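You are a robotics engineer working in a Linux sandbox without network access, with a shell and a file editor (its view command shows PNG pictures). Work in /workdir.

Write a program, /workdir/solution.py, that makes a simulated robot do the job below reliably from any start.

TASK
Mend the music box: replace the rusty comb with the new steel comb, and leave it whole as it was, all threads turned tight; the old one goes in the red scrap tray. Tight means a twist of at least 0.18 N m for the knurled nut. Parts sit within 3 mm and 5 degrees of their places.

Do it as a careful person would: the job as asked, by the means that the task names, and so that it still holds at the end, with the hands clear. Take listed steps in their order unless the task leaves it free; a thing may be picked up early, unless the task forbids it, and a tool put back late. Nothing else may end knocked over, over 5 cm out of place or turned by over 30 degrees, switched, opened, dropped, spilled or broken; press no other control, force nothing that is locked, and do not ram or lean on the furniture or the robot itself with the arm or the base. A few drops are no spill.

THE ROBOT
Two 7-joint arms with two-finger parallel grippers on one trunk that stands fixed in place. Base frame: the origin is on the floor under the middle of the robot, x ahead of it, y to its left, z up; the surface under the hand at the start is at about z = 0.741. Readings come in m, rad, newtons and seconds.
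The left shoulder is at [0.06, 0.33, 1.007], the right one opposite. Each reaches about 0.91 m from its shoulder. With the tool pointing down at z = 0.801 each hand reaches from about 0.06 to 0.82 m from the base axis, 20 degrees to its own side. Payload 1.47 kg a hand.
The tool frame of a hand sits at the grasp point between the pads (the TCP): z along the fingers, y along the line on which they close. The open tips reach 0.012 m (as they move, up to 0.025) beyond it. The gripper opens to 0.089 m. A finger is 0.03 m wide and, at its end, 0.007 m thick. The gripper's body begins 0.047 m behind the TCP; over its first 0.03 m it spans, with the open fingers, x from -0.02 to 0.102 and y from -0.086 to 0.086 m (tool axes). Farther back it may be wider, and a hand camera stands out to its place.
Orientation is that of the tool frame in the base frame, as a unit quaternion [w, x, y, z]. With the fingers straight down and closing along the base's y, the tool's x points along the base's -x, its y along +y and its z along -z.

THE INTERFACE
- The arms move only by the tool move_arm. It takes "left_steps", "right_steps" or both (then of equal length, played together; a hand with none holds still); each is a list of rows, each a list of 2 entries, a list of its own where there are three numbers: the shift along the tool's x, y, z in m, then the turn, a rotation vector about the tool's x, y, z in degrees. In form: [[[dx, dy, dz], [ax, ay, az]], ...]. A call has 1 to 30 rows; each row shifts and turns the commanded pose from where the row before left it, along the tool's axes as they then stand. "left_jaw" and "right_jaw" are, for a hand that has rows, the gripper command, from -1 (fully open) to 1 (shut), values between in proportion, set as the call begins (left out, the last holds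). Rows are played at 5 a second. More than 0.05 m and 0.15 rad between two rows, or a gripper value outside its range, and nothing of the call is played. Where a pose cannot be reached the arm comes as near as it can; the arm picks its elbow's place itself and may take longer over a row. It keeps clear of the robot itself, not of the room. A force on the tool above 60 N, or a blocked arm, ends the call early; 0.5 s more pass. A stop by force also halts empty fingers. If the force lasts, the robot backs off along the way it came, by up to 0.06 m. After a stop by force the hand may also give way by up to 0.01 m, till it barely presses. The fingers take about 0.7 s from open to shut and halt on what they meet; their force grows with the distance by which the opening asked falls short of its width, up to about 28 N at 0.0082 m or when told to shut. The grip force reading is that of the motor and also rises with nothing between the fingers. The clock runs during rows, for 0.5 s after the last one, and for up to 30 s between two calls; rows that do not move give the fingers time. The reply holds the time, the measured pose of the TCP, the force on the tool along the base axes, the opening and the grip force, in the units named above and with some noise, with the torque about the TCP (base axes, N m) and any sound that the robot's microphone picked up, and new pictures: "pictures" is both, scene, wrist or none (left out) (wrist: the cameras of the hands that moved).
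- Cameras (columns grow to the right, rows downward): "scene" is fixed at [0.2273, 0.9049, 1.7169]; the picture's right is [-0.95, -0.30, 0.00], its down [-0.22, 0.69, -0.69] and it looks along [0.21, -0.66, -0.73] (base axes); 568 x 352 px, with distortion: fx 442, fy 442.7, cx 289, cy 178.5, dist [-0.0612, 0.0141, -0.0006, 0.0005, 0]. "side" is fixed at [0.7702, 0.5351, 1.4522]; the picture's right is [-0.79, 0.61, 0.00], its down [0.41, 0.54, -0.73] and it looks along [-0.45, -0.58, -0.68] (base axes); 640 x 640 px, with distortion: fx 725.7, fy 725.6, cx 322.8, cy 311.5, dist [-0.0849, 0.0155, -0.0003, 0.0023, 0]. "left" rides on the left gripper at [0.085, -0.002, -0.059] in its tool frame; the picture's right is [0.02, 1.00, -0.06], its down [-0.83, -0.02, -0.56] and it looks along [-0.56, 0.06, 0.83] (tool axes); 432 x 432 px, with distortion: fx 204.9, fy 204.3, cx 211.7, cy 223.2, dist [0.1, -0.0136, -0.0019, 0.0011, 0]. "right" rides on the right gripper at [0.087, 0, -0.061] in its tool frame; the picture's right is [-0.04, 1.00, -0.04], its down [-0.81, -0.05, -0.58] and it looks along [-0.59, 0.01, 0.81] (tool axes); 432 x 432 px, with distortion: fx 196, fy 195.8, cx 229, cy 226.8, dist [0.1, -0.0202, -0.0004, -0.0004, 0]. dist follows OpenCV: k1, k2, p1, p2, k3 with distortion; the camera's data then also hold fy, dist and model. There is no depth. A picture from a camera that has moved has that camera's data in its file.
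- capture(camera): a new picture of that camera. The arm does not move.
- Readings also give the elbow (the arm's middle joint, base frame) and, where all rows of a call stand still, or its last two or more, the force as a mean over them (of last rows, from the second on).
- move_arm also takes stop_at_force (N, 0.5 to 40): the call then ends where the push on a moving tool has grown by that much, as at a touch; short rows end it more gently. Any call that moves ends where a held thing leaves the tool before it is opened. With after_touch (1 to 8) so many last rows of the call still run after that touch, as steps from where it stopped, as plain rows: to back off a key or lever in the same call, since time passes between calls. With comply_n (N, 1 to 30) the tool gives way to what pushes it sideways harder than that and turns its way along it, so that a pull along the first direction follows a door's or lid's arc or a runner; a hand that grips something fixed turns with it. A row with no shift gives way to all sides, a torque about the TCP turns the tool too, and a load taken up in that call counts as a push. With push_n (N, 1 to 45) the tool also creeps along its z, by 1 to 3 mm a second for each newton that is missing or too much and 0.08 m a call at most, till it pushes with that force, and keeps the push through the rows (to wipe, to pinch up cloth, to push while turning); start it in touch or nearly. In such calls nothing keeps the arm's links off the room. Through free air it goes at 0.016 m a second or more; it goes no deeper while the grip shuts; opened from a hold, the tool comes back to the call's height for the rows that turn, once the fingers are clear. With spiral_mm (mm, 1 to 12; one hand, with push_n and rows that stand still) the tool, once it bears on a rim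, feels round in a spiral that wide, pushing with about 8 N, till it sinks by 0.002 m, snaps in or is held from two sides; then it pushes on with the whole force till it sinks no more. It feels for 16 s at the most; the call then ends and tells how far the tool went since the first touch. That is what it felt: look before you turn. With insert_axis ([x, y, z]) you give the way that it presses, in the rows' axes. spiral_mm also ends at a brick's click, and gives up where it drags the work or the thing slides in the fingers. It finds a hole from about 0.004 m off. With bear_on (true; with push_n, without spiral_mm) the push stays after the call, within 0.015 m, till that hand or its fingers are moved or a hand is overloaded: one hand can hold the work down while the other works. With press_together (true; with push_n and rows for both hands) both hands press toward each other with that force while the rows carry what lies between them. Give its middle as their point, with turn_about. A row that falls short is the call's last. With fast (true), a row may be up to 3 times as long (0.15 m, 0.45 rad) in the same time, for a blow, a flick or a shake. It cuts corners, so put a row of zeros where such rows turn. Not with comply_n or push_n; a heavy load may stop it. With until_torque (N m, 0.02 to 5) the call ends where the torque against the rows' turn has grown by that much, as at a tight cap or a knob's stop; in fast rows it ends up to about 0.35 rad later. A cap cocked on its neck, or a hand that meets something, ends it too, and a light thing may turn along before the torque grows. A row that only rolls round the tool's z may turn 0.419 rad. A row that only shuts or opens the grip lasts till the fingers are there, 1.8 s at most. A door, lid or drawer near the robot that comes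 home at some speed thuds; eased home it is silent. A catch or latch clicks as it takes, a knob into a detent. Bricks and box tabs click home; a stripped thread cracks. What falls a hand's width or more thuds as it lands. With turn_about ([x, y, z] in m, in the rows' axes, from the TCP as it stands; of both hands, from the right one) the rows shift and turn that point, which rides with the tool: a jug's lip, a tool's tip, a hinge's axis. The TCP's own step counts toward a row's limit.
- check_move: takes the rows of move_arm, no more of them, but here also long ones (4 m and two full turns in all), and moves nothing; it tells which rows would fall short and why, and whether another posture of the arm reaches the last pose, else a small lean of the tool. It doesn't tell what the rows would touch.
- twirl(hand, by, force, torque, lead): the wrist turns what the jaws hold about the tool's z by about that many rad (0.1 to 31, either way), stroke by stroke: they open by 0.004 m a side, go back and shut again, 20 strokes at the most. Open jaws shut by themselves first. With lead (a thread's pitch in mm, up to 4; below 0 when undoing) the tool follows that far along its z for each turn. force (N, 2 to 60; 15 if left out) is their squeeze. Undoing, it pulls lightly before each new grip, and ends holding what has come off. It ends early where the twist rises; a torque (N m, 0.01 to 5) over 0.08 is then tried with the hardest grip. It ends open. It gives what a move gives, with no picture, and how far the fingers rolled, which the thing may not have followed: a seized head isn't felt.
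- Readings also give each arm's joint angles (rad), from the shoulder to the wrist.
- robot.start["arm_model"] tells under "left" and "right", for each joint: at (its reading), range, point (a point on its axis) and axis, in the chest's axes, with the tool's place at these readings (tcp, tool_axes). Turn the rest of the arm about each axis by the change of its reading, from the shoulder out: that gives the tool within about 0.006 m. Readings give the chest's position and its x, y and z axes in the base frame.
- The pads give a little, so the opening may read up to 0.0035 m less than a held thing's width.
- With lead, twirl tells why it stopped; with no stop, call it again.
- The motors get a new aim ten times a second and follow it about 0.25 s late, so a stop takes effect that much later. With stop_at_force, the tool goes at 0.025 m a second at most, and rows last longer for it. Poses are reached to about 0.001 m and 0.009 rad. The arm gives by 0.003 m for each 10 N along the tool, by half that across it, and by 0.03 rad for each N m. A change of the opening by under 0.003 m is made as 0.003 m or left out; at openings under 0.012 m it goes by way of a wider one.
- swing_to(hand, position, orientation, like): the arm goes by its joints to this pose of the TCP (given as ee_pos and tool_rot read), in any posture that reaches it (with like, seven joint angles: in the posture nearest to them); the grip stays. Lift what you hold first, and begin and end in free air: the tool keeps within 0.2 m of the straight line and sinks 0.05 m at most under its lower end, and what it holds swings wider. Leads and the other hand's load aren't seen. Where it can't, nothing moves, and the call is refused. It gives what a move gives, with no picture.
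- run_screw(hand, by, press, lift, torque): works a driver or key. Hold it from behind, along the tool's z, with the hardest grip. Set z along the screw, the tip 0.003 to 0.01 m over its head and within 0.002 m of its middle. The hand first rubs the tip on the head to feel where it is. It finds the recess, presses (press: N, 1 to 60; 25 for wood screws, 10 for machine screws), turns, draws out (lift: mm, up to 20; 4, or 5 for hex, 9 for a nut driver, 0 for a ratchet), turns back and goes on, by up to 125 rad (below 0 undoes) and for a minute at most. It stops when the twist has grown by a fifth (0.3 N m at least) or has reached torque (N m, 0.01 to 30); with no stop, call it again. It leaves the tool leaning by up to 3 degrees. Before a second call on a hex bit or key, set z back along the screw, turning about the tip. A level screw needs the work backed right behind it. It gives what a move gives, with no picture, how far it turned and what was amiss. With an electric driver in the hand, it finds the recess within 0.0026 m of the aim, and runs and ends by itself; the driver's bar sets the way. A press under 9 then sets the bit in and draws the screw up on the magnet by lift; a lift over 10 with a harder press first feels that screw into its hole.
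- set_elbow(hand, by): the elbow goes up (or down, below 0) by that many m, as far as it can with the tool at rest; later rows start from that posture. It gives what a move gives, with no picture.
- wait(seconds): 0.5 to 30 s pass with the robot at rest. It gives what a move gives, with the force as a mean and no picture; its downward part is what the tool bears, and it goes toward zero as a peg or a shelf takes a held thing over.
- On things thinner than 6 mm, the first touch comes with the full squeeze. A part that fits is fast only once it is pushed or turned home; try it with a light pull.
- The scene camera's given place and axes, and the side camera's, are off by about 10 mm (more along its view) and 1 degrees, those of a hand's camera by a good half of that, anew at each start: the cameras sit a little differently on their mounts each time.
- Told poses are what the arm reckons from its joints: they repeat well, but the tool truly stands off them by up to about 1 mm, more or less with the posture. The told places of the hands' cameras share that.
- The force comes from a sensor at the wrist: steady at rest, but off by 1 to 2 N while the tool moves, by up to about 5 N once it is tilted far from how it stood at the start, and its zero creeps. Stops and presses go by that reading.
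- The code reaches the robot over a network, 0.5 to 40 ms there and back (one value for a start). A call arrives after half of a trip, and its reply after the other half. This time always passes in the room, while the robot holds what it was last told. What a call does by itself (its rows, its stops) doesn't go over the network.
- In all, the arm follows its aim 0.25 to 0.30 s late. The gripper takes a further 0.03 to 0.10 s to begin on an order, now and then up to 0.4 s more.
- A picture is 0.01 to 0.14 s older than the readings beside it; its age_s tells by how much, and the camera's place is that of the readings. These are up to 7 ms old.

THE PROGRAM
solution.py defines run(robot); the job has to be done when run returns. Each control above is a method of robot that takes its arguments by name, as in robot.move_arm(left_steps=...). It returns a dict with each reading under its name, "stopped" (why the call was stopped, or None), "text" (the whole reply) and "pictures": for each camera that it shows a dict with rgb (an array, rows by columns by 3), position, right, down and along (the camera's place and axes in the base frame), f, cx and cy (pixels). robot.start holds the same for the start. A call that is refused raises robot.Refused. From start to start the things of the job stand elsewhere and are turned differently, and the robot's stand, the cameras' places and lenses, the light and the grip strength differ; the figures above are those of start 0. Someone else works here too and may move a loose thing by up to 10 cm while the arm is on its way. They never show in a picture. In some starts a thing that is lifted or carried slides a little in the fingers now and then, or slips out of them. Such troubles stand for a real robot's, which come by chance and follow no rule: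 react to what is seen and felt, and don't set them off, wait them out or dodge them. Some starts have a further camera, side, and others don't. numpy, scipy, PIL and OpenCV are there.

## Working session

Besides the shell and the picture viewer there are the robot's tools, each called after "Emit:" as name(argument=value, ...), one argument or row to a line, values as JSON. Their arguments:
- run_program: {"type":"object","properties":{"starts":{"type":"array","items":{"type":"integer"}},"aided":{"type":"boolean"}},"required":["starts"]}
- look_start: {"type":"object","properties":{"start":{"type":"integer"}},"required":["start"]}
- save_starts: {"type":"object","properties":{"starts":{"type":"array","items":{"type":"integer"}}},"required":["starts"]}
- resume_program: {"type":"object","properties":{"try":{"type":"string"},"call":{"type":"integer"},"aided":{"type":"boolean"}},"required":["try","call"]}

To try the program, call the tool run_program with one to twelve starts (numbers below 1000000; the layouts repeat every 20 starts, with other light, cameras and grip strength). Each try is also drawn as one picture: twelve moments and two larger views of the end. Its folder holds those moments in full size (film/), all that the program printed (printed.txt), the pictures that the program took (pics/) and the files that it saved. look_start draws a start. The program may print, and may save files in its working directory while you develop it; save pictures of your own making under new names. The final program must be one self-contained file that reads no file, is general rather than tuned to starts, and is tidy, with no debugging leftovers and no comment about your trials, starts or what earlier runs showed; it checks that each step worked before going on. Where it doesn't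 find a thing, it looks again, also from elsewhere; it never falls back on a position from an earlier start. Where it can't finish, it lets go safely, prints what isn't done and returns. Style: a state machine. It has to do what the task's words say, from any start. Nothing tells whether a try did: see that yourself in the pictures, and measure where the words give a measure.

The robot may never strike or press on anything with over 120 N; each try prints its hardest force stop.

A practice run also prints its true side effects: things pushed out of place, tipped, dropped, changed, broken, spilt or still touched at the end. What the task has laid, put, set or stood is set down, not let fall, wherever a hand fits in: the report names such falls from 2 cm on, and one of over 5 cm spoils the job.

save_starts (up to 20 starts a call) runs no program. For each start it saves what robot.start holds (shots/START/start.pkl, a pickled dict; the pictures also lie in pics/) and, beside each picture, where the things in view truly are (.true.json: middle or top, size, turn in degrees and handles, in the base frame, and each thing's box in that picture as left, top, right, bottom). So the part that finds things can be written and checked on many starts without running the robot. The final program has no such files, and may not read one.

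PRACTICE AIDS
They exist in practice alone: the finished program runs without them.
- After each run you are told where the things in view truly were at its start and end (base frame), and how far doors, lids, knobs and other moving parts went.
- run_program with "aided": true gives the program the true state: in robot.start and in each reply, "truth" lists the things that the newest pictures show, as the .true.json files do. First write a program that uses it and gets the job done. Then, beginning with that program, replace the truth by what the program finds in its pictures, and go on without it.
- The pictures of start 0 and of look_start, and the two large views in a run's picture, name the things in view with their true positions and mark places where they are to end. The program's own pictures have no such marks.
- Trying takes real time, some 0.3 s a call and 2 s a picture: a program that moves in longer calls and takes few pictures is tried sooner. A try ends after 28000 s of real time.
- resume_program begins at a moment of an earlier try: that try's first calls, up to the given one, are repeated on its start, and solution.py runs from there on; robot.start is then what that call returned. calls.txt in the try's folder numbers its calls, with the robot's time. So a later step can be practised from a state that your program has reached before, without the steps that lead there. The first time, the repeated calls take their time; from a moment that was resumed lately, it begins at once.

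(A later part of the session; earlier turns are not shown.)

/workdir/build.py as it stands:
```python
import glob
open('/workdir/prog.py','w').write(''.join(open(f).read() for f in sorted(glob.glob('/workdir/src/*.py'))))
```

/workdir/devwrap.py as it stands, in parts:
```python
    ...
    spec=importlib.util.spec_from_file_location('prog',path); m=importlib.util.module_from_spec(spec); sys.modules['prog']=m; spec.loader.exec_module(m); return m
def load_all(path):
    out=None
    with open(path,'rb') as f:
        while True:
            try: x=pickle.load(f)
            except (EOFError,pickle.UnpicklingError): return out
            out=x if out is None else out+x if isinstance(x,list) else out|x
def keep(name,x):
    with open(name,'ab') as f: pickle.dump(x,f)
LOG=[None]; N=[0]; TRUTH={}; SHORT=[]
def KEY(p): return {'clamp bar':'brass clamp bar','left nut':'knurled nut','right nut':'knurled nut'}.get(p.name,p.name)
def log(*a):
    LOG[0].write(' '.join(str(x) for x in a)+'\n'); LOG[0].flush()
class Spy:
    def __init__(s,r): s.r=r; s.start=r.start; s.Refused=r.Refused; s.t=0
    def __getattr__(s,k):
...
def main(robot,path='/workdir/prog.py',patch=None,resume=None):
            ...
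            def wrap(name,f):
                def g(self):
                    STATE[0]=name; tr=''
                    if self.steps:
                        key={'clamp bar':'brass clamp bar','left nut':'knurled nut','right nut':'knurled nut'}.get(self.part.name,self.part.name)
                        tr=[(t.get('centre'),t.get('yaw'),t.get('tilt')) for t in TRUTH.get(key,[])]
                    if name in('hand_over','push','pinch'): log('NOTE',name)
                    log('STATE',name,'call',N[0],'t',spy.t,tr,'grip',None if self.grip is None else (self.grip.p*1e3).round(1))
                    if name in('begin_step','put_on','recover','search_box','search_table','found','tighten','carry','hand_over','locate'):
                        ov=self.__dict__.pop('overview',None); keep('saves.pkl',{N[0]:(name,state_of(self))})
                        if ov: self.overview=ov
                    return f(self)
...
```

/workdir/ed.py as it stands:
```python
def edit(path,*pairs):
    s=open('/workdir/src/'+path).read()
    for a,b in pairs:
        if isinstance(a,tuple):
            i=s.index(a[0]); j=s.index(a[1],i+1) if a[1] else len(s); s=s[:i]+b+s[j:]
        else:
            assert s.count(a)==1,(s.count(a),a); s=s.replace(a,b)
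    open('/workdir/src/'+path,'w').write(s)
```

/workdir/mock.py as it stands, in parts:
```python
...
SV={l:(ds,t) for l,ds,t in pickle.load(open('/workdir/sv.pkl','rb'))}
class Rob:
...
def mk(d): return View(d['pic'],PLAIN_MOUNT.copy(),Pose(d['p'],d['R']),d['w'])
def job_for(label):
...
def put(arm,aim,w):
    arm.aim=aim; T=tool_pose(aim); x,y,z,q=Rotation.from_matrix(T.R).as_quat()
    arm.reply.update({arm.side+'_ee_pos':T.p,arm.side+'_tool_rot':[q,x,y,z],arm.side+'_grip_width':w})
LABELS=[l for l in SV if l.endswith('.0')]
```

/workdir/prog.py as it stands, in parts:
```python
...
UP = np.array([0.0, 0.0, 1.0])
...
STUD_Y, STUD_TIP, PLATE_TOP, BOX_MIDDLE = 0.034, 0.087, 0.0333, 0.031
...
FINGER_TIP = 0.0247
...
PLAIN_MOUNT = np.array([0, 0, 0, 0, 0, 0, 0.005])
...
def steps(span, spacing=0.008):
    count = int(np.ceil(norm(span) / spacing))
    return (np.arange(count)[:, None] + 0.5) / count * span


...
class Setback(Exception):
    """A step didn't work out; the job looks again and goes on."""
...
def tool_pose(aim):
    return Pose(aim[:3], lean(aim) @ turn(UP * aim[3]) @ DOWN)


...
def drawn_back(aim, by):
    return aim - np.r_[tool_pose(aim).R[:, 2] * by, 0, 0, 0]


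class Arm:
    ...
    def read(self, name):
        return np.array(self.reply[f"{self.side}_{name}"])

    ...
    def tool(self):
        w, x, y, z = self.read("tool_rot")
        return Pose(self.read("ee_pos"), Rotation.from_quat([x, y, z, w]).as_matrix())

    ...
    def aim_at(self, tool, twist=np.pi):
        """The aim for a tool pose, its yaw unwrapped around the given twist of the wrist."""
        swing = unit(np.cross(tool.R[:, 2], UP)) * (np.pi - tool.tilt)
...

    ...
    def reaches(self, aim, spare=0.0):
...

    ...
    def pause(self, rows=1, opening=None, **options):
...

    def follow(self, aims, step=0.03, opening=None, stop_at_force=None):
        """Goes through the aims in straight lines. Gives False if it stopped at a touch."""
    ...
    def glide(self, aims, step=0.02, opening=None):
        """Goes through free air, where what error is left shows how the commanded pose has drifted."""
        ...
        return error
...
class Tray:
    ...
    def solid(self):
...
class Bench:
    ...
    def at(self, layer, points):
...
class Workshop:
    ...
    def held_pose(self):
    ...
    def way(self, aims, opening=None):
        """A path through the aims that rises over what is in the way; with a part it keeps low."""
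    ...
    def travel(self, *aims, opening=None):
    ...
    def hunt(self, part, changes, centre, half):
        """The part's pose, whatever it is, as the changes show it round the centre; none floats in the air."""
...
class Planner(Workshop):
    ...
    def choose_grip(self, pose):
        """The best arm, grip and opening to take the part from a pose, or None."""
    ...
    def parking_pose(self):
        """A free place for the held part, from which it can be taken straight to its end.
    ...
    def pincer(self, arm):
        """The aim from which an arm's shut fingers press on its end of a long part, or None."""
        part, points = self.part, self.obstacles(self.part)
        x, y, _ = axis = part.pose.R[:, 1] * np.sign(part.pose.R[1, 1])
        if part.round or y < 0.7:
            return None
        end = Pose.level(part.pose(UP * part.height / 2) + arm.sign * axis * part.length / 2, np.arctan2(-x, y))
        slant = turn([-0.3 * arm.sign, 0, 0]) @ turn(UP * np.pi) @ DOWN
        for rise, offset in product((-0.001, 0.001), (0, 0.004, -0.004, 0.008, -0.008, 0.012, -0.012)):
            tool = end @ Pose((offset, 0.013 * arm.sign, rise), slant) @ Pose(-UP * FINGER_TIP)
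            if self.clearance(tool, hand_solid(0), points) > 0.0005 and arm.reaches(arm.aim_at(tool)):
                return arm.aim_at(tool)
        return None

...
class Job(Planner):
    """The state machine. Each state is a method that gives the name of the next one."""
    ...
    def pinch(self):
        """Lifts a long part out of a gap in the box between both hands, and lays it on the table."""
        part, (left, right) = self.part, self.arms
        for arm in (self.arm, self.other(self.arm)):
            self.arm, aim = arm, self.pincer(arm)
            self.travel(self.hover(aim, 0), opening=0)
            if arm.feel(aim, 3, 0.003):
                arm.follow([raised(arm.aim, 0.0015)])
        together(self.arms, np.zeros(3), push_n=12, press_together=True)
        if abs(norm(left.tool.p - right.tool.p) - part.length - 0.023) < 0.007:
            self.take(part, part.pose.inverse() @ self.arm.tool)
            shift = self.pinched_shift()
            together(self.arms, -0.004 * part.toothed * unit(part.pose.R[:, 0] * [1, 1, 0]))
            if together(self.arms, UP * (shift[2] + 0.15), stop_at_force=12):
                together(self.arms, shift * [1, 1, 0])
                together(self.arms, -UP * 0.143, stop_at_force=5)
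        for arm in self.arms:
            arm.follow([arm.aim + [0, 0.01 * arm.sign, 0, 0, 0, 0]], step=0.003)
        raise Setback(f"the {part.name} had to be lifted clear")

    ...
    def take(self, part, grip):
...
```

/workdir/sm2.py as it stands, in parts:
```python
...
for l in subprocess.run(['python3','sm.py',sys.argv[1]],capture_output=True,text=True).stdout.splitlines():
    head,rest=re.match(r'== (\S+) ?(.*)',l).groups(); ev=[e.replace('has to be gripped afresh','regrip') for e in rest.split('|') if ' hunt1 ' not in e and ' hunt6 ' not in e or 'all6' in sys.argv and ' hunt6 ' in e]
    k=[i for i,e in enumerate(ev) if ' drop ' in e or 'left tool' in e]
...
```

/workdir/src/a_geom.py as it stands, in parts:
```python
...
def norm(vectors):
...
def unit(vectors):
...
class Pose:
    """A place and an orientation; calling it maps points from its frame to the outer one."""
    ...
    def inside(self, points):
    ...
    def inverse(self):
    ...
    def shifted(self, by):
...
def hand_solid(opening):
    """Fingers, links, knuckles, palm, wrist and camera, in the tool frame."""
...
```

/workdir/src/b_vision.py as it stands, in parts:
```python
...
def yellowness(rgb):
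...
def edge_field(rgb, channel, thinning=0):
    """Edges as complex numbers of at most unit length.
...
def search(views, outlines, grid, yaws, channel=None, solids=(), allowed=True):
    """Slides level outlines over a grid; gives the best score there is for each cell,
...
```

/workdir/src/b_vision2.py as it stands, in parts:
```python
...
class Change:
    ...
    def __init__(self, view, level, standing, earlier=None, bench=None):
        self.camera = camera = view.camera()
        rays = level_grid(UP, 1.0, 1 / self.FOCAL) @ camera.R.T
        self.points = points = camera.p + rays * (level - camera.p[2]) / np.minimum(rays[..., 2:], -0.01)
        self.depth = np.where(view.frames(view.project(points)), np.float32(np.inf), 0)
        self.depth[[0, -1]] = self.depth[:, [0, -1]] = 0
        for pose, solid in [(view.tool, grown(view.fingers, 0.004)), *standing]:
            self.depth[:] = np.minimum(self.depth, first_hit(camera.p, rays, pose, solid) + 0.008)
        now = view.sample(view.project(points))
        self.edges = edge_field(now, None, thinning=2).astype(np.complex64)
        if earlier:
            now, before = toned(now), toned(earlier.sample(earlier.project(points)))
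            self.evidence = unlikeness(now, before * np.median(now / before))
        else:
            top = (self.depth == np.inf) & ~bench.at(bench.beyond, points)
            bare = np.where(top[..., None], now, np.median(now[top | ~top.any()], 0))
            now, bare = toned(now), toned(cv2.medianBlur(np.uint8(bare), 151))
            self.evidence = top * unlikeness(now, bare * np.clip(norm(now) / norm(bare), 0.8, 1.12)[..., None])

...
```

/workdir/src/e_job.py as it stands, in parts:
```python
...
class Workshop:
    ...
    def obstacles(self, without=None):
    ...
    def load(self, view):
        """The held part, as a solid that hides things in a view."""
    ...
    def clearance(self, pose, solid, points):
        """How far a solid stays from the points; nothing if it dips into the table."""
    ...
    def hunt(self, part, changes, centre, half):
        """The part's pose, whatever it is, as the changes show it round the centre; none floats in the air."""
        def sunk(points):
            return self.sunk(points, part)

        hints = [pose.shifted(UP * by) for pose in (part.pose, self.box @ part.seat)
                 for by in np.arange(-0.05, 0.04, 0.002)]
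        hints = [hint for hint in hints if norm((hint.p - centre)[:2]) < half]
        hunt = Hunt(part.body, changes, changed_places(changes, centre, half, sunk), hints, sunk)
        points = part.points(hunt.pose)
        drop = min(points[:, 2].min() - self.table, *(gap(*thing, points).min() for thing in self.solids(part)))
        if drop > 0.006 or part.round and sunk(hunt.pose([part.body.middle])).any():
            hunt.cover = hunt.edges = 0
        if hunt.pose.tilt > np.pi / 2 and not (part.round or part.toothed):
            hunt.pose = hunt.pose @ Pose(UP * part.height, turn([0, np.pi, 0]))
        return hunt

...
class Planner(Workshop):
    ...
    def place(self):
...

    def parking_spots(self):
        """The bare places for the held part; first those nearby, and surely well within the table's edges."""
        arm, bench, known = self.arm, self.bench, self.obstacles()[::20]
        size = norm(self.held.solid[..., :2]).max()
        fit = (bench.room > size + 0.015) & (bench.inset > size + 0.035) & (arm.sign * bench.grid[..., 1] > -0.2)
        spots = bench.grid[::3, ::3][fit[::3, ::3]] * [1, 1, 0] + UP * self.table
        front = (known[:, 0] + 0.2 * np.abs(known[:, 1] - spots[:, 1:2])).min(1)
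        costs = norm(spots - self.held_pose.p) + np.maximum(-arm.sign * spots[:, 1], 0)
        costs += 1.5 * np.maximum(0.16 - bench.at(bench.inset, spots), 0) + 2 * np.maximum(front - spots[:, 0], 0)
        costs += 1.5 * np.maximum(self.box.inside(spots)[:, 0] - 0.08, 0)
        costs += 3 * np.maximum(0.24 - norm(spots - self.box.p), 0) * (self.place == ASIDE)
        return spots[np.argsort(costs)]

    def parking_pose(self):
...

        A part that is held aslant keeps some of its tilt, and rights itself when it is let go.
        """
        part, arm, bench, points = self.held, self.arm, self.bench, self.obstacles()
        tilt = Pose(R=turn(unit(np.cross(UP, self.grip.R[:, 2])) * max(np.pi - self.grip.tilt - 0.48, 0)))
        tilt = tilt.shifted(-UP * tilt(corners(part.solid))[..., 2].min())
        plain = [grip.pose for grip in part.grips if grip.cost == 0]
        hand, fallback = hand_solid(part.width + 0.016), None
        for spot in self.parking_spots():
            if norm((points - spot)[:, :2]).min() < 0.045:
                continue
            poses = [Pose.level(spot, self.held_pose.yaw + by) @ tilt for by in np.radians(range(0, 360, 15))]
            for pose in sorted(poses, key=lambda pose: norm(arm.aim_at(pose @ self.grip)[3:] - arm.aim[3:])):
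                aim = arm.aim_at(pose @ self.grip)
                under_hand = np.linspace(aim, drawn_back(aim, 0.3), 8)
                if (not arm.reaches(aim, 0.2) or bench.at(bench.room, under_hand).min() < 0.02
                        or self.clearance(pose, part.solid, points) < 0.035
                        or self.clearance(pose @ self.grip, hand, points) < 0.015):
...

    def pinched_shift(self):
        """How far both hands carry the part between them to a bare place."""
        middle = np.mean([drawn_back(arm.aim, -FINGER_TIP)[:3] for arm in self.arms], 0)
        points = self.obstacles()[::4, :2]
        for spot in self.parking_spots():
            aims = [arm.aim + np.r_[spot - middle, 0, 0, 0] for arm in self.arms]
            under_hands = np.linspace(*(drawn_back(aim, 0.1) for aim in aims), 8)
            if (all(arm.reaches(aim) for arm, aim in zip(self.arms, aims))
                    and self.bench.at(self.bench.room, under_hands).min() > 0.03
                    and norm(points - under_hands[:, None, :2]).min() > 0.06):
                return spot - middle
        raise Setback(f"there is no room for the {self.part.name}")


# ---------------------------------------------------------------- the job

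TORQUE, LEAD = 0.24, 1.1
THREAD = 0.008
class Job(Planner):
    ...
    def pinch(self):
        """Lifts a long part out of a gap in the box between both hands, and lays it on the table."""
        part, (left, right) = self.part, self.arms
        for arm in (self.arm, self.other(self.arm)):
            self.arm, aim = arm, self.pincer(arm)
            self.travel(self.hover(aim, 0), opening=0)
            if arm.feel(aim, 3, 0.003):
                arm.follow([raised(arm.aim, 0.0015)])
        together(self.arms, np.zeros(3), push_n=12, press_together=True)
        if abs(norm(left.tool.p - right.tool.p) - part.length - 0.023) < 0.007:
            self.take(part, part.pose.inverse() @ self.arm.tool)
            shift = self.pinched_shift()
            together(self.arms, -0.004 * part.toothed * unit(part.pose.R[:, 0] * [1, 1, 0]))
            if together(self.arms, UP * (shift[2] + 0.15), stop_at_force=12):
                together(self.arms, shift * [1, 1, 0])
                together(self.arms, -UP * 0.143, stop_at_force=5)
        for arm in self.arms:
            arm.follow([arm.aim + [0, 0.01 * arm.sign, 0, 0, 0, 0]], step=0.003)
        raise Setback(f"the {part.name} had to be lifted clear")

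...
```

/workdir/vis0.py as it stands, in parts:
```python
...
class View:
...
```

```bash
cd /workdir; du -sh runs; ls -la runs/032_start140 runs/028_start140 runs/028_start156 runs/028_start158 runs/027_start121 | grep -E "pkl|runs|calls"; ls runs/*/saves.pkl | wc -l; ls runs/*/views.pkl | wc -l; grep -c "def pinch" src/e_job.py prog.py; head -3 solution.py
```

```text
2.1G	runs
runs/027_start121:
-rw-r--r--   1 agent agent    7233 Jan  1  1970 calls.txt
runs/028_start140:
-rw-r--r--   1 agent agent   10105 Jan  1  1970 calls.txt
runs/028_start156:
-rw-r--r--   1 agent agent    8815 Jan  1  1970 calls.txt
runs/028_start158:
-rw-r--r--   1 agent agent    6581 Jan  1  1970 calls.txt
runs/032_start140:
-rw-r--r--   1 agent agent     9659 Jan  1  1970 calls.txt
-rw-r--r--   1 agent agent 26982114 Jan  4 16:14 views.pkl
37
42
src/e_job.py:2
prog.py:2
import sys,re; sys.path.insert(0,'/workdir')
import devwrap, numpy as np
CASES=open('/workdir/res_cases.txt').read().split()
```

```bash
cd /workdir
python3 - <<'E'
from ed import edit
edit('b_vision2.py',("""        self.edges = edge_field(now, None, thinning=2).astype(np.complex64)
""","""        self.edges = edge_field(now, None, thinning=2).astype(np.complex64)
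        self.brassy = (yellowness(now) > 0.7) & (self.depth < np.inf)
"""))
edit('e_job.py',("""        hints = [pose.shifted(UP * by) for pose in (part.pose""","""        for change in changes if part.metal != "brass" else ():
            change.evidence[change.brassy] = -0.7
        hints = [pose.shifted(UP * by) for pose in (part.pose"""),
(("    def pinched_shift(self):","\n\n# ---------------------------------------------------------------- the job"),'''    def pinched_shift(self):
        """How far both hands carry the part between them to a bare place."""
        part, bench, points = self.held, self.bench, self.obstacles()
        line = np.linspace(*(drawn_back(arm.aim, -FINGER_TIP)[:3] for arm in self.arms), 8)
        covered = np.r_[line, line + 0.03 * part.toothed * unit(part.pose.R[:, 0] * [1, 1, 0])]
        for spot in self.parking_spots(0.015):
            shift = spot + UP * 0.006 - line.mean(0)
            aims = [(arm, arm.aim + np.r_[shift, 0, 0, 0]) for arm in self.arms]
            if (bench.at(bench.room, covered + shift).min() > 0.02 and all(arm.reaches(aim) for arm, aim in aims)
                    and norm((points[::4] - shift - covered[:, None])[..., :2]).min() > 0.028
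                    and all(self.clearance(tool_pose(aim), hand_solid(0), points) > 0.012 for _, aim in aims)):
                return shift
        raise Setback(f"there is no room for the {part.name}")
'''),
('''    def parking_spots(self):
        """The bare places for the held part; first''','''    def parking_spots(self, size):
        """The bare places of a size for the held part; first'''),
("        size = norm(self.held.solid[..., :2]).max()\n",""),
("""        for spot in self.parking_spots():
            if norm((points""","""        for spot in self.parking_spots(norm(part.solid[..., :2]).max()):
            if norm((points"""),
("UP * (shift[2] + 0.15), stop","UP * (shift[2] + 0.145), stop"),("-UP * 0.143","-UP * 0.145"))
s=open('devwrap.py').read()
s=s.replace('''def load_all(path):
    out=None
    with open(path,'rb') as f:
        while True:
            try: x=pickle.load(f)
            except (EOFError,pickle.UnpicklingError): return out
            out=x if out is None else out+x if isinstance(x,list) else out|x
def keep(name,x):
    with open(name,'ab') as f: pickle.dump(x,f)
''','''def load_all(path):
    import glob
    out=None
    for p in sorted(glob.glob(path+'*')):
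        with open(p,'rb') as f:
            while True:
                try: x=pickle.load(f)
                except (EOFError,pickle.UnpicklingError): break
                out=x if out is None else out+x if isinstance(x,list) else out|x
    return out
def keep(name,x):
    k=0
    while os.path.exists(name+'%02d'%k) and os.path.getsize(name+'%02d'%k)>25e6: k+=1
    with open(name+'%02d'%k,'ab') as f: pickle.dump(x,f)
''')
s=s.replace("('begin_step','put_on','recover','search_box','search_table','found','tighten','carry','hand_over','locate')","('begin_step','recover','search_box','search_table','hand_over','push','pinch','carry')")
open('devwrap.py','w').write(s)
E
python3 build.py; cat mock.py t16.py; ls -la sv.pkl
```

```text
"""offline planner tests: builds a v2 Job from survey data + truth"""
import pickle,sys,time,json,os,numpy as np,cv2
from prog import *
np.set_printoptions(precision=3,suppress=True,linewidth=200)
SV={l:(ds,t) for l,ds,t in pickle.load(open('/workdir/sv.pkl','rb'))}
class Rob:
    Refused=ValueError
    def __init__(s,n): s.start=pickle.load(open(f'/workdir/shots/{n%20}/start.pkl','rb'))
def mk(d): return View(d['pic'],PLAIN_MOUNT.copy(),Pose(d['p'],d['R']),d['w'])
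def job_for(label):
    n=int(label.split('start')[1].split('.')[0]); ds,t=SV[label]; j=Job(Rob(n)); V=[mk(d) for d in ds]
    s=j.scale=t['size'][0]/.26; z=t['foot_top_z'][0]
    j.box=Pose.level([*t['centre'][:2],z],np.radians(t['yaw']+90))@Pose((-BOX_MIDDLE*s,0,0))
    j.tray,_=find_tray(V,np.array([.45,0,z]),(.3,.6),[(j.box,BOX_SOLID*s)]); j.tray.refit(V)
    nuts = [make_nut("left nut", s, STUD_Y), make_nut("right nut", s, -STUD_Y)]
    bar, old, new = make_bar(s), make_comb("rusty comb", "rust", s), make_comb("steel comb", "steel", s)
    j.parts=[*nuts,bar,old,new]
    for p in j.parts[:4]: p.on_studs=True
    j.place_box(j.box); j.bench=Bench(V,z,j.solids()); new.pose=j.spot_steel_comb(V)
    j.arm=j.fitter=j.nearest_arm(j.box.p)
    j.steps = [(nuts[0], ASIDE), (nuts[1], ASIDE), (bar, ASIDE), (old, TRAY),(new, STUDS), (bar, STUDS), (nuts[0], STUDS), (nuts[1], STUDS)]
    for a in j.arms: a.reply=dict(a.reply)
    return j
def put(arm,aim,w):
    arm.aim=aim; T=tool_pose(aim); x,y,z,q=Rotation.from_matrix(T.R).as_quat()
    arm.reply.update({arm.side+'_ee_pos':T.p,arm.side+'_tool_rot':[q,x,y,z],arm.side+'_grip_width':w})
LABELS=[l for l in SV if l.endswith('.0')]
from mock import *
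for l in LABELS:
    j=job_for(l); o=[]; t0=time.time()
    while j.steps:
        p=j.part; plan=j.choose_grip(p.pose)
        if plan is None: o.append('NOGRIP'); break
        arm,g,w=plan; j.arm=arm; aim=arm.aim_at(p.pose@g.pose); put(arm,aim,g.width); j.held=p; j.grip=g.pose; j.choice=g
        put(arm,raised(aim,max(j.floor([aim])[0]+.003-aim[2],.012)),g.width); p.on_studs=False
        goal=j.final_pose(arm,g.pose) if j.place!=ASIDE else None; tag=''
        if goal is None: goal=j.parking_pose(); tag='P%.0f'%(norm((goal.p-p.pose.p)[:2])*100)
        a2=raised(arm.aim_at(goal@g.pose),.03); r=j.low_route(a2)
        o.append('%s%.1f%s%s'%(arm.side[0],arm.twist(aim),'c%.1f'%g.cost if g.cost else '',tag)+('v%d'%(len(r)-1) if len(r)>1 else ''))
        p.pose=goal; j.held=None; put(arm,a2,.05)
        if not tag or j.place==ASIDE: p.on_studs=j.place==STUDS; j.steps.pop(0)
        if len(o)>14: break
    print(l[9:-2],j.fitter.side[0],' '.join(o),'%.0fs'%(time.time()-t0))ls: cannot access 'sv.pkl': No such file or directory
```

```bash
cd /workdir && python3 - <<'E'
s=open('mock.py').read()
s=s.replace("SV={l:(ds,t) for l,ds,t in pickle.load(open('/workdir/sv.pkl','rb'))}\n","")
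s=s.replace("""    n=int(label.split('start')[1].split('.')[0]); ds,t=SV[label]; j=Job(Rob(n)); V=[mk(d) for d in ds]
""","""    n=label; r=Rob(n); j=Job(r); V=[View(r.start['pictures'][a.side],PLAIN_MOUNT.copy(),a.tool,a.opening) for a in j.arms]
    t=[t for t in json.load(open(f'/workdir/shots/{n}/pics/000_scene.true.json'))['things'] if 'box' in t['name']][0]
""").replace("LABELS=[l for l in SV if l.endswith('.0')]","LABELS=range(20)")
open('mock.py','w').write(s)
s=open('t16.py').read().replace("l[9:-2]","l"); open('t16.py','w').write(s)
E
cat > t34.py <<'E'
from mock import *
for l in LABELS:
    j=job_for(l); t0=time.time()
    for _ in range(3):
        p=j.part; arm,g,w=j.choose_grip(p.pose); j.arm=arm; aim=arm.aim_at(p.pose@g.pose); put(arm,aim,g.width); j.held=p; j.grip=g.pose; p.on_studs=False
        p.pose=j.parking_pose(); j.held=None; j.steps.pop(0)
    p=j.part; p.on_studs=False; p.pose=j.box@Pose(np.array([.024,0,PLATE_TOP])*j.scale); t0=time.time()
    aims=[j.pincer(a) for a in j.arms]
    if any(a is None for a in aims): print(l,'no pincer',[a is None for a in aims],j.box.p,np.degrees(j.box.yaw)); continue
    for a,aim in zip(j.arms,aims): put(a,aim,0)
    j.take(p,p.pose.inverse()@j.arm.tool)
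    try: sh=j.pinched_shift(); print(l,j.box.p[:2],'->',(p.pose.p+sh)[:2],j.box.inside(p.pose.p+sh)[:2],'%.1fs'%(time.time()-t0))
    except Setback as e: print(l,e,j.box.p)
E
python3 t34.py
```

```text
0 [0.403 0.043] -> [0.52  0.155] [0.143 0.076] 0.3s
1 [0.327 0.012] -> [ 0.46  -0.025] [0.138 0.001] 0.2s
2 [ 0.522 -0.019] -> [ 0.43 -0.07] [-0.105  0.001] 0.3s
3 [0.452 0.033] -> [0.34  0.035] [-0.111  0.006] 0.4s
4 there is no room for the rusty comb [0.368 0.038 0.737]
5 no pincer [True, True] [ 0.403 -0.051  0.737] 65.0
6 [0.283 0.061] -> [ 0.415 -0.025] [ 0.134 -0.083] 0.1s
7 [0.412 0.096] -> [0.52 0.2 ] [0.138 0.059] 0.3s
8 [0.385 0.137] -> [0.535 0.23 ] [0.144 0.103] 0.4s
9 [ 0.522 -0.043] -> [ 0.415 -0.04 ] [-0.107 -0.006] 0.3s
10 [ 0.532 -0.006] -> [0.4  0.05] [-0.13   0.061] 0.5s
11 no pincer [True, True] [ 0.531 -0.097  0.74 ] -48.00000000000001
12 [0.54 0.14] -> [0.655 0.05 ] [ 0.139 -0.043] 0.4s
13 [0.476 0.129] -> [0.58  0.035] [ 0.136 -0.036] 0.3s
14 [ 0.428 -0.025] -> [0.325 0.02 ] [-0.111  0.017] 0.5s
15 [ 0.437 -0.06 ] -> [0.37  0.095] [-0.124  0.114] 0.4s
16 [0.559 0.077] -> [0.445 0.065] [-0.114 -0.01 ] 0.4s
17 [0.517 0.001] -> [0.415 0.035] [-0.107  0.01 ] 0.3s
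18 [0.426 0.109] -> [0.355 0.035] [-0.102 -0.011] 0.3s
19 [0.419 0.184] -> [0.55 0.2 ] [0.132 0.002] 0.3s
```

```bash
cd /workdir && python3 - <<'E'
from ed import edit
edit('e_job.py',("if part.round or y < 0.7:","if part.round or y < 0.35 or np.hypot(x, y) < 0.9:"),
("""            arm.follow([arm.aim + [0, 0.01 * arm.sign, 0, 0, 0, 0]], step=0.003)""",
"""            arm.follow([arm.aim - np.r_[0.01 * unit(arm.tool.R[:2, 2]), 0, 0, 0, 0]], step=0.003)"""))
E
python3 build.py; python3 t34.py | grep -E "^(5|11) "
cat > drop_studs.py <<'E'
import sys; sys.path.insert(0,'/workdir')
import devwrap, numpy as np
SEED=0; STEPS=(3,4,5,6,7)
def patch(P,job,log):
    rng=np.random.default_rng(SEED+int(abs(job.arms[0].aim[:3].sum())*1e5)); done=set(); orig=P.Job.low_route
    def low_route(self,goal):
        route=orig(self,goal); k=8-len(self.steps)
        if k in done or k not in STEPS or k>3 and not self.goal.p[2]>self.table+.03: return route
        done.add(k); part,arm=self.part,self.arm
        if k>3:
            self.travel(*route); home=arm.aim_at(self.goal@self.grip); u=rng.uniform(0.3,1)
            arm.glide([np.r_[arm.aim[:2]*(1-u)+u*home[:2],arm.aim[2:]]],.012)
        else:
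            path=self.way(route); arm.glide(list(path[:rng.integers(2,4)]),.012)
        log('NOTE drop',part.name,(self.box.inside(self.held_pose.p)*1e3).round())
        arm.pause(8,opening=part.width+0.006)
        if abs(arm.opening-self.choice.width)<.0046: arm.pause(2,opening=part.width+0.01)
        raise P.Setback('D')
    P.Job.low_route=low_route
def run(robot): devwrap.main(robot,patch=patch)
E
cp drop_studs.py solution.py; cp prog.py v4_prog.py
```

```text
5 [ 0.403 -0.051] -> [ 0.355 -0.145] [-0.106  0.004] 0.3s
11 [ 0.531 -0.097] -> [ 0.46 -0.01] [-0.112  0.006] 0.1s
```

Emit:
run_program(
  starts=[160,161,162,164,165,166,169,171,172,176,178,179],
  aided=true,
)

```text
start 160: the program ran to its end; ended at 2536 s after 823 calls; force stops 0; side effects: none; picture: runs/033_start160/film.png
truly, at the start (base frame, m): cylinder music box middle [0.435, 0.052, 0.787], turned -74.0 degrees; steel comb middle [0.318, 0.243, 0.747], turned -75.0 degrees; brass clamp bar middle [0.405, 0.044, 0.815], turned -74.0 degrees; knurled nut middle [0.395, 0.078, 0.829], turned 66.0 degrees; knurled nut middle [0.415, 0.009, 0.83], turned -101.0 degrees; rusty comb middle [0.421, 0.048, 0.803], turned -74.0 degrees; red scrap tray top [0.442, -0.266, 0.745], turned -87.0 degrees; red scrap tray middle [0.442, -0.266, 0.751], turned -87.0 degrees; leaflet middle [0.713, -0.015, 0.87], turned -103.0 degrees
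truly, at the end (base frame, m): cylinder music box middle [0.434, 0.053, 0.787], turned -74.0 degrees; steel comb middle [0.42, 0.049, 0.803], turned -75.0 degrees; brass clamp bar middle [0.403, 0.045, 0.815], turned -75.0 degrees; knurled nut middle [0.394, 0.08, 0.828], turned -78.0 degrees; knurled nut middle [0.413, 0.01, 0.828], turned -120.0 degrees; rusty comb middle [0.447, -0.267, 0.751], turned -87.0 degrees; red scrap tray top [0.442, -0.266, 0.745], turned -87.0 degrees; red scrap tray middle [0.442, -0.266, 0.751], turned -87.0 degrees; grooved post middle [0.321, -0.787, 0.783], turned -91.0 degrees
right nut isn't between the fingers|The music box is mended.

start 161: the program ran to its end; ended at 2807 s after 825 calls; force stops 0; side effects: none; picture: runs/033_start161/film.png
truly, at the start (base frame, m): cylinder music box middle [0.357, 0.003, 0.785], turned -106.0 degrees; steel comb middle [0.541, 0.128, 0.748], turned 25.0 degrees; brass clamp bar middle [0.328, 0.011, 0.811], turned -106.0 degrees; knurled nut middle [0.338, 0.044, 0.826], turned 168.0 degrees; knurled nut middle [0.319, -0.022, 0.824], turned -106.0 degrees; rusty comb middle [0.344, 0.007, 0.801], turned -106.0 degrees; red scrap tray top [0.436, -0.254, 0.746], turned -98.0 degrees; red scrap tray middle [0.436, -0.254, 0.753], turned -98.0 degrees; leaflet middle [0.738, -0.007, 0.884], turned -99.0 degrees
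truly, at the end (base frame, m): cylinder music box middle [0.355, 0.002, 0.785], turned -106.0 degrees; steel comb middle [0.354, -0.004, 0.796], turned -106.0 degrees; brass clamp bar middle [0.371, 0.304, 0.746], turned -166.0 degrees; knurled nut middle [0.384, 0.245, 0.75], turned -147.0 degrees; knurled nut middle [0.46, 0.215, 0.75], turned 81.0 degrees; rusty comb middle [0.443, -0.256, 0.752], turned -98.0 degrees; red scrap tray top [0.437, -0.254, 0.746], turned -98.0 degrees; red scrap tray middle [0.437, -0.254, 0.753], turned -98.0 degrees
steel comb onto the studs, clamp bar onto the studs, left nu

start 162: the program ran to its end; ended at 2222 s after 666 calls; force stops 0; side effects: none; picture: runs/033_start162/film.png
truly, at the start (base frame, m): cylinder music box middle [0.547, -0.004, 0.789], turned -60.0 degrees; steel comb middle [0.526, 0.273, 0.753], turned 34.0 degrees; brass clamp bar middle [0.522, -0.018, 0.813], turned -60.0 degrees; knurled nut middle [0.507, 0.009, 0.825], turned 150.0 degrees; knurled nut middle [0.538, -0.046, 0.825], turned -60.0 degrees; rusty comb middle [0.536, -0.011, 0.803], turned -60.0 degrees; red scrap tray top [0.586, -0.297, 0.751], turned -71.0 degrees; red scrap tray middle [0.586, -0.297, 0.758], turned -71.0 degrees; leaflet middle [0.785, 0.054, 0.89], turned -82.0 degrees
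truly, at the end (base frame, m): cylinder music box middle [0.547, -0.005, 0.789], turned -60.0 degrees; steel comb middle [0.526, 0.273, 0.753], turned 34.0 degrees; brass clamp bar middle [0.461, 0.35, 0.752], turned 0.0 degrees; knurled nut middle [0.446, 0.199, 0.755], turned 137.0 degrees; knurled nut middle [0.454, 0.292, 0.755], turned -60.0 degrees; rusty comb middle [0.562, -0.03, 0.8], turned -63.0 degrees; red scrap tray top [0.586, -0.297, 0.751], turned -71.0 degrees; red scrap tray middle [0.586, -0.297, 0.758], turned -71.0 degrees
rusty comb into the tray, steel comb onto the studs, clamp b

start 164: the program ran to its end; ended at 2650 s after 852 calls; force stops 0; side effects: none; picture: runs/033_start164/film.png
truly, at the start (base frame, m): cylinder music box middle [0.395, 0.055, 0.782], turned -57.0 degrees; steel comb middle [0.409, 0.325, 0.743], turned 84.0 degrees; brass clamp bar middle [0.369, 0.038, 0.808], turned -57.0 degrees; knurled nut middle [0.35, 0.067, 0.822], turned -179.0 degrees; knurled nut middle [0.388, 0.008, 0.821], turned -57.0 degrees; rusty comb middle [0.383, 0.047, 0.798], turned -57.0 degrees; red scrap tray top [0.432, -0.21, 0.741], turned -104.0 degrees; red scrap tray middle [0.432, -0.21, 0.747], turned -104.0 degrees; leaflet middle [0.678, 0.174, 0.872], turned -94.0 degrees
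truly, at the end (base frame, m): cylinder music box middle [0.393, 0.054, 0.782], turned -57.0 degrees; steel comb middle [0.381, 0.045, 0.798], turned -58.0 degrees; brass clamp bar middle [0.367, 0.037, 0.808], turned 123.0 degrees; knurled nut middle [0.348, 0.066, 0.821], turned 124.0 degrees; knurled nut middle [0.386, 0.007, 0.821], turned -89.0 degrees; rusty comb middle [0.438, -0.214, 0.747], turned -103.0 degrees; red scrap tray top [0.432, -0.21, 0.741], turned -104.0 degrees; red scrap tray middle [0.432, -0.21, 0.747], turned -104.0 degrees; grooved post middle [0.311, -0.726, 0.781], turned -134.0 degrees; grooved post middle [0.485, -0.69, 0.781], turned -138.0 degrees
 right nut has to be gripped afresh|The music box is mended.

start 165: the program ran to its end; ended at 2873 s after 836 calls; force stops 0; side effects: none; picture: runs/033_start165/film.png
truly, at the start (base frame, m): cylinder music box middle [0.417, -0.021, 0.783], turned -25.0 degrees; steel comb middle [0.462, 0.202, 0.743], turned 179.0 degrees; brass clamp bar middle [0.404, -0.05, 0.811], turned -25.0 degrees; knurled nut middle [0.372, -0.035, 0.824], turned -25.0 degrees; knurled nut middle [0.437, -0.065, 0.824], turned -25.0 degrees; rusty comb middle [0.411, -0.035, 0.799], turned -25.0 degrees; red scrap tray top [0.452, -0.303, 0.741], turned -95.0 degrees; leaflet middle [0.684, 0.052, 0.86], turned -89.0 degrees; red scrap tray middle [0.452, -0.303, 0.748], turned -95.0 degrees
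truly, at the end (base frame, m): cylinder music box middle [0.419, -0.021, 0.783], turned -25.0 degrees; steel comb middle [0.449, -0.035, 0.796], turned -27.0 degrees; brass clamp bar middle [0.321, -0.243, 0.742], turned 55.0 degrees; knurled nut middle [0.311, 0.168, 0.746], turned 36.0 degrees; knurled nut middle [0.359, 0.227, 0.746], turned 79.0 degrees; rusty comb middle [0.456, -0.303, 0.747], turned -95.0 degrees; red scrap tray top [0.452, -0.303, 0.741], turned -95.0 degrees; red scrap tray middle [0.452, -0.303, 0.748], turned -95.0 degrees
steel comb onto the studs, clamp bar onto the studs, left nu

start 166: the program ran to its end; ended at 2445 s after 762 calls; force stops 0; side effects: none; picture: runs/033_start166/film.png
truly, at the start (base frame, m): cylinder music box middle [0.313, 0.06, 0.772], turned -91.0 degrees; steel comb middle [0.498, 0.06, 0.736], turned -15.0 degrees; brass clamp bar middle [0.284, 0.06, 0.798], turned -91.0 degrees; knurled nut middle [0.284, 0.093, 0.81], turned -91.0 degrees; knurled nut middle [0.283, 0.027, 0.811], turned 157.0 degrees; rusty comb middle [0.3, 0.06, 0.788], turned -91.0 degrees; red scrap tray top [0.401, -0.296, 0.734], turned -102.0 degrees; red scrap tray middle [0.401, -0.296, 0.742], turned -102.0 degrees; leaflet middle [0.719, 0.0, 0.863], turned -103.0 degrees
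truly, at the end (base frame, m): cylinder music box middle [0.313, 0.051, 0.772], turned -91.0 degrees; steel comb middle [0.313, 0.045, 0.783], turned -91.0 degrees; brass clamp bar middle [0.39, 0.347, 0.734], turned -31.0 degrees; knurled nut middle [0.369, 0.289, 0.738], turned 128.0 degrees; knurled nut middle [0.414, 0.247, 0.738], turned -174.0 degrees; rusty comb middle [0.409, -0.298, 0.74], turned -102.0 degrees; red scrap tray top [0.401, -0.296, 0.734], turned -102.0 degrees; red scrap tray middle [0.401, -0.296, 0.742], turned -102.0 degrees
steel comb onto the studs, clamp bar onto the studs, left nu

start 169: the program ran to its end; ended at 3077 s after 1049 calls; force stops 0; side effects: tune nut0 on the floor; picture: runs/033_start169/film.png
truly, at the start (base frame, m): cylinder music box middle [0.555, -0.046, 0.782], turned -95.0 degrees; steel comb middle [0.458, 0.195, 0.742], turned -134.0 degrees; brass clamp bar middle [0.523, -0.043, 0.809], turned -95.0 degrees; knurled nut middle [0.526, -0.007, 0.824], turned -81.0 degrees; knurled nut middle [0.52, -0.079, 0.823], turned -95.0 degrees; rusty comb middle [0.54, -0.045, 0.798], turned -95.0 degrees; red scrap tray top [0.46, -0.305, 0.739], turned -85.0 degrees; red scrap tray middle [0.46, -0.305, 0.746], turned -85.0 degrees; round polish tin middle [0.744, -0.471, 0.75], turned -101.0 degrees
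truly, at the end (base frame, m): 
|Not done: left nut onto the studs, right nut onto the studs

start 171: the program ran to its end; ended at 2995 s after 863 calls; force stops 0; side effects: none; picture: runs/033_start171/film.png
truly, at the start (base frame, m): cylinder music box middle [0.552, -0.121, 0.785], turned -138.0 degrees; steel comb middle [0.457, 0.284, 0.746], turned 121.0 degrees; brass clamp bar middle [0.531, -0.098, 0.812], turned -138.0 degrees; knurled nut middle [0.557, -0.074, 0.825], turned -138.0 degrees; knurled nut middle [0.505, -0.121, 0.826], turned 74.0 degrees; rusty comb middle [0.543, -0.11, 0.801], turned -138.0 degrees; red scrap tray top [0.58, -0.355, 0.744], turned -90.0 degrees
truly, at the end (base frame, m): cylinder music box middle [0.552, -0.121, 0.785], turned -138.0 degrees; steel comb middle [0.548, -0.125, 0.796], turned -138.0 degrees; brass clamp bar middle [0.565, 0.214, 0.744], turned -138.0 degrees; knurled nut middle [0.579, 0.141, 0.748], turned 97.0 degrees; knurled nut middle [0.49, 0.139, 0.748], turned 144.0 degrees; rusty comb middle [0.585, -0.354, 0.75], turned -90.0 degrees; red scrap tray top [0.58, -0.355, 0.744], turned -90.0 degrees; red scrap tray middle [0.58, -0.355, 0.751], turned -90.0 degrees; black key middle [0.457, 0.697, 0.753], turned -87.0 degrees
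steel comb onto the studs, clamp bar onto the studs, left nu

start 172: the program ran to its end; ended at 3093 s after 987 calls; force stops 0; side effects: none; picture: runs/033_start172/film.png
truly, at the start (base frame, m): cylinder music box middle [0.57, 0.129, 0.783], turned -111.0 degrees; steel comb middle [0.606, 0.398, 0.745], turned -59.0 degrees; brass clamp bar middle [0.541, 0.14, 0.81], turned -111.0 degrees; knurled nut middle [0.553, 0.173, 0.824], turned -136.0 degrees; knurled nut middle [0.529, 0.108, 0.825], turned -102.0 degrees; rusty comb middle [0.557, 0.134, 0.799], turned -111.0 degrees; red scrap tray top [0.549, -0.157, 0.743], turned -88.0 degrees; red scrap tray middle [0.549, -0.157, 0.749], turned -88.0 degrees; leaflet middle [0.89, 0.058, 0.879], turned -87.0 degrees
truly, at the end (base frame, m): cylinder music box middle [0.57, 0.13, 0.783], turned -111.0 degrees; steel comb middle [0.557, 0.134, 0.799], turned -111.0 degrees; brass clamp bar middle [0.541, 0.14, 0.81], turned -110.0 degrees; knurled nut middle [0.553, 0.173, 0.823], turned 80.0 degrees; knurled nut middle [0.528, 0.108, 0.823], turned -97.0 degrees; rusty comb middle [0.554, -0.159, 0.749], turned -88.0 degrees; red scrap tray top [0.548, -0.158, 0.743], turned -89.0 degrees; grooved post middle [0.43, -0.717, 0.781], turned -92.0 degrees; grooved post middle [0.505, -0.72, 0.781], turned -97.0 degrees
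): the held thing left the tool; th|The music box is mended.

start 176: the program ran to its end; ended at 2782 s after 934 calls; force stops 0; side effects: none; picture: runs/033_start176/film.png
truly, at the start (base frame, m): cylinder music box middle [0.592, 0.078, 0.794], turned -89.0 degrees; steel comb middle [0.652, 0.294, 0.754], turned 50.0 degrees; brass clamp bar middle [0.56, 0.077, 0.822], turned -89.0 degrees; knurled nut middle [0.56, 0.114, 0.836], turned -22.0 degrees; knurled nut middle [0.561, 0.041, 0.836], turned -31.0 degrees; rusty comb middle [0.577, 0.078, 0.811], turned -89.0 degrees; red scrap tray top [0.511, -0.26, 0.752], turned -82.0 degrees; red scrap tray middle [0.511, -0.26, 0.76], turned -82.0 degrees
truly, at the end (base frame, m): cylinder music box middle [0.591, 0.078, 0.794], turned -89.0 degrees; steel comb middle [0.577, 0.079, 0.811], turned -89.0 degrees; brass clamp bar middle [0.56, 0.078, 0.822], turned -90.0 degrees; knurled nut middle [0.559, 0.114, 0.835], turned 21.0 degrees; knurled nut middle [0.56, 0.042, 0.835], turned -131.0 degrees; rusty comb middle [0.516, -0.259, 0.759], turned -82.0 degrees; red scrap tray top [0.511, -0.26, 0.752], turned -82.0 degrees; red scrap tray middle [0.511, -0.26, 0.76], turned -82.0 degrees; grooved post middle [0.369, -0.782, 0.791], turned -95.0 degrees
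 right nut has to be gripped afresh|The music box is mended.

start 178: the program ran to its end; ended at 2592 s after 830 calls; force stops 0; side effects: none; picture: runs/033_start178/film.png
truly, at the start (base frame, m): cylinder music box middle [0.45, 0.129, 0.79], turned -50.0 degrees; steel comb middle [0.466, 0.447, 0.752], turned 88.0 degrees; brass clamp bar middle [0.427, 0.109, 0.816], turned -50.0 degrees; knurled nut middle [0.405, 0.135, 0.829], turned 94.0 degrees; knurled nut middle [0.449, 0.083, 0.828], turned -50.0 degrees; rusty comb middle [0.439, 0.12, 0.805], turned -50.0 degrees; red scrap tray top [0.507, -0.17, 0.75], turned -75.0 degrees; red scrap tray middle [0.507, -0.17, 0.757], turned -75.0 degrees; leaflet middle [0.711, 0.203, 0.89], turned -89.0 degrees
truly, at the end (base frame, m): cylinder music box middle [0.287, 0.304, 0.79], turned -40.0 degrees; steel comb middle [0.274, 0.315, 0.801], turned -40.0 degrees; brass clamp bar middle [0.358, 0.407, 0.751], turned -35.0 degrees; knurled nut middle [0.295, 0.411, 0.754], turned 58.0 degrees; knurled nut middle [0.43, 0.336, 0.754], turned 140.0 degrees; rusty comb middle [0.512, -0.17, 0.756], turned -75.0 degrees; red scrap tray top [0.507, -0.17, 0.75], turned -75.0 degrees; grooved post middle [0.455, -0.703, 0.785], turned -83.0 degrees; red scrap tray middle [0.507, -0.17, 0.757], turned -75.0 degrees; grooved post middle [0.53, -0.695, 0.785], turned -88.0 degrees
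steel comb onto the studs, clamp bar onto the studs, left nu

start 179: the program ran to its end; ended at 2000 s after 603 calls; force stops 0; side effects: none; picture: runs/033_start179/film.png
truly, at the start (base frame, m): cylinder music box middle [0.449, 0.187, 0.775], turned -84.0 degrees; steel comb middle [0.442, 0.397, 0.739], turned -143.0 degrees; brass clamp bar middle [0.42, 0.184, 0.801], turned -84.0 degrees; knurled nut middle [0.417, 0.217, 0.814], turned -132.0 degrees; knurled nut middle [0.423, 0.151, 0.813], turned -84.0 degrees; rusty comb middle [0.436, 0.185, 0.791], turned -84.0 degrees; red scrap tray top [0.489, -0.208, 0.737], turned -87.0 degrees; red scrap tray middle [0.489, -0.208, 0.744], turned -87.0 degrees; leaflet middle [0.746, 0.074, 0.858], turned -95.0 degrees
truly, at the end (base frame, m): cylinder music box middle [0.449, 0.186, 0.775], turned -84.0 degrees; steel comb middle [0.442, 0.397, 0.739], turned -143.0 degrees; brass clamp bar middle [0.505, -0.026, 0.737], turned -85.0 degrees; knurled nut middle [0.399, 0.44, 0.741], turned 3.0 degrees; knurled nut middle [0.446, -0.055, 0.741], turned -82.0 degrees; rusty comb middle [0.452, 0.155, 0.787], turned -87.0 degrees; red scrap tray top [0.489, -0.208, 0.737], turned -87.0 degrees; red scrap tray middle [0.489, -0.208, 0.744], turned -87.0 degrees; grooved post middle [0.404, -0.739, 0.773], turned -87.0 degrees; grooved post middle [0.479, -0.735, 0.773], turned -92.0 degrees
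rusty comb into the tray, steel comb onto the studs, clamp b
```

```bash
cd /workdir
python3 - <<'E'
import subprocess,re
for l in subprocess.run(['python3','sm.py','033'],capture_output=True,text=True).stdout.splitlines():
    if not l.strip(): continue
    head,rest=re.match(r'== (\S+) ?(.*)',l).groups()
    ev=[e for e in rest.split('|') if not re.search(r' hunt[16] |rise',e)]
    out=[];n=0
    for e in ev:
        if ' drop ' in e: n=0; e='\n   '+re.sub(r' \[.*','',e).replace(' drop','')
        n+=1
        e=re.sub(r'(rusty|steel) comb |(left|right) nut ','',e) if n>1 else e
        e=e.replace('hunt12 ','').replace('pinch: had to be lifted clear','ok').replace('set_aside: has to be gripped afresh','regrip').replace('push: had to be slid clear','slid')
        e=re.sub(r' c-?\.\d+ e\.\d+','',e)
        if n<=7: out.append(e)
    print(head[9:],'|'.join(out))
E
```

```text
160 
   188 rusty comb|215 [35 -32 53] t23 off 3 t22|215 pinch|228 ok|261 [-127 -93 5] t0 off 1 t0|
   326 steel comb|348 [35 20 54] t16 off 1 t19|348 pinch|361 ok|390 [-107 -67 5] t0 c1.20 e.55 off 1 t0|
   455 clamp bar|477 [0 -16 96] t180 off 3 t0|490 set_aside: clamp bar has to be gripped afresh|
   561 left nut|583 [-2 3 85] t0 off 3 t0|597 regrip|663 locate: isn't where it was|
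   695 right nut|717 [-5 -10 91] t90 off 2 t90|729 set_aside: doesn't lie as it was put|756 [47 208 11] t148 off 2 t49|761 grasp: isn't between fingers|787 [57 216 7] t0 off 2 t0|823 The music box is mended.
161 
   203 rusty comb|230 [18 -7 60] t69 off 2 t68|233 grasp: fingers met something on way to rusty comb|255 [18 -7 60] t70 off 3 t68|258 grasp: fingers met something on way to rusty comb|285 [18 -7 60] t70 off 2 t67|291 hand_over|
   365 steel comb|392 [31 -6 53] t53 off 1 t126|392 push|396 slid|418 [31 -5 53] t54 off 1 t126|418 push|421 slid
162 149 set_aside: right nut doesn't lie as it was put|
   240 rusty comb|267 [198 -25 58] t123 off 170 t122|273 [29 -10 51] t122 off 2 t122|273 push|277 slid|299 [29 -29 50] t122 off 2 t122|299 push
164 
   197 rusty comb|224 [37 -6 49] t23 off 3 t20|224 pinch|237 pinch: arm fell short of its aim|243 recover: arm fell short of its aim|272 [-103 -2 4] t0 off 2 t0|
   341 steel comb|363 [16 -1 59] t0 off 2 t0|417 carry: (l) held thing left tool|442 [-108 -121 3] t0 off 1 t0|463 grope True 1|
   510 left nut|532 [0 -2 83] t0 off 2 t0|544 regrip|
   616 right nut|643 [-1 -11 89] t90 off 1 t90|654 set_aside: doesn't lie as it was put|677 [-108 3 8] t123 off 6 t50|682 grasp: isn't between fingers|709 [-103 4 8] t124 off 5 t50|713 grasp: isn't between fingers
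165 
   196 rusty comb|228 [-140 -3 5] t180 off 1 t180|236 hand_over|260 regrip|
   363 steel comb|387 [33 -15 58] t121 off 1 t122|387 push|391 slid|414 [33 -33 57] t121 off 1 t122|414 push|418 slid
166 
   197 rusty comb|224 [30 -23 54] t122 off 1 t122|224 pinch|237 ok|266 [163 -94 5] t180 off 1 t180|278 hand_over|
   361 steel comb|383 [31 -4 53] t57 off 2 t126|383 push|386 slid|408 [30 -5 53] t56 off 1 t126|408 push|411 slid
169 
   182 rusty comb|209 [18 -13 64] t71 off 2 t70|214 hand_over|
   285 steel comb|307 [33 -9 58] t57 off 2 t122|307 push|310 slid|332 [32 -33 58] t58 off 2 t122|332 push|335 slid|
   785 clamp bar|807 [1 -5 96] t0 off 2 t0|819 set_aside: clamp bar has to be gripped afresh|
   891 left nut|913 [35 -45 52] t90 off 366 t0|940 search_table: isn't in sight|966 [36 50 48] t90 off 272 t0|993 search_table: isn't in sight|1019 [35 26 50] t90 off 296 t0|1046 search_table: isn't in sight
171 
   206 rusty comb|238 [18 -4 63] t75 off 1 t74|243 hand_over|266 regrip|
   360 steel comb|387 [32 3 56] t52 off 1 t126|387 push|391 slid|423 [31 -7 56] t51 off 1 t126|423 push|427 slid
172 
   182 rusty comb|209 [31 -9 56] t122 off 2 t122|209 push|212 slid|234 [31 -31 57] t122 off 1 t122|234 pinch|246 ok|
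   474 steel comb|496 [31 -11 56] t121 off 1 t122|496 push|499 slid|521 [31 -32 56] t121 off 1 t122|521 pinch|533 ok|
   685 clamp bar|707 [0 14 93] t180 off 1 t0|721 set_aside: clamp bar has to be gripped afresh|763 grope True 1|
   801 left nut|823 [-141 -10 8] t180 off 175 t0|828 hand_over|853 regrip|930 carry: (l) held thing left tool|951 [0 182 7] t0 off 1 t0|987 The music box is mended.
176 
   175 rusty comb|202 [36 -25 55] t19 off 1 t22|202 pinch|214 ok|243 [-107 -162 5] t0 off 1 t0|
   313 steel comb|335 [33 -14 59] t121 off 0 t122|335 pinch|347 ok|376 [-82 4 6] t180 c1.00 e.39 off 1 t180|376 push|380 slid|
   573 clamp bar|595 [1 -12 97] t0 off 1 t0|607 set_aside: clamp bar has to be gripped afresh|
   677 left nut|699 [-106 -4 8] t180 off 1 t180|704 hand_over|728 regrip|
   811 right nut|833 [7 -3 92] t90 off 1 t90|846 set_aside: doesn't lie as it was put|868 [-19 219 11] t57 off 1 t50|879 regrip|934 The music box is mended.
178 
   214 rusty comb|240 [-82 -19 4] t0 c1.02 e.54 off 1 t0|
   307 steel comb|333 [31 -5 53] t126 off 2 t126|333 push|336 slid|372 [31 17 53] t55 off 1 t126|372 push|376 slid
179 
   186 rusty comb|212 [30 -27 53] t121 off 1 t122|212 push|215 slid|237 [30 -30 53] t122 off 1 t122|237 push|241 slid
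```

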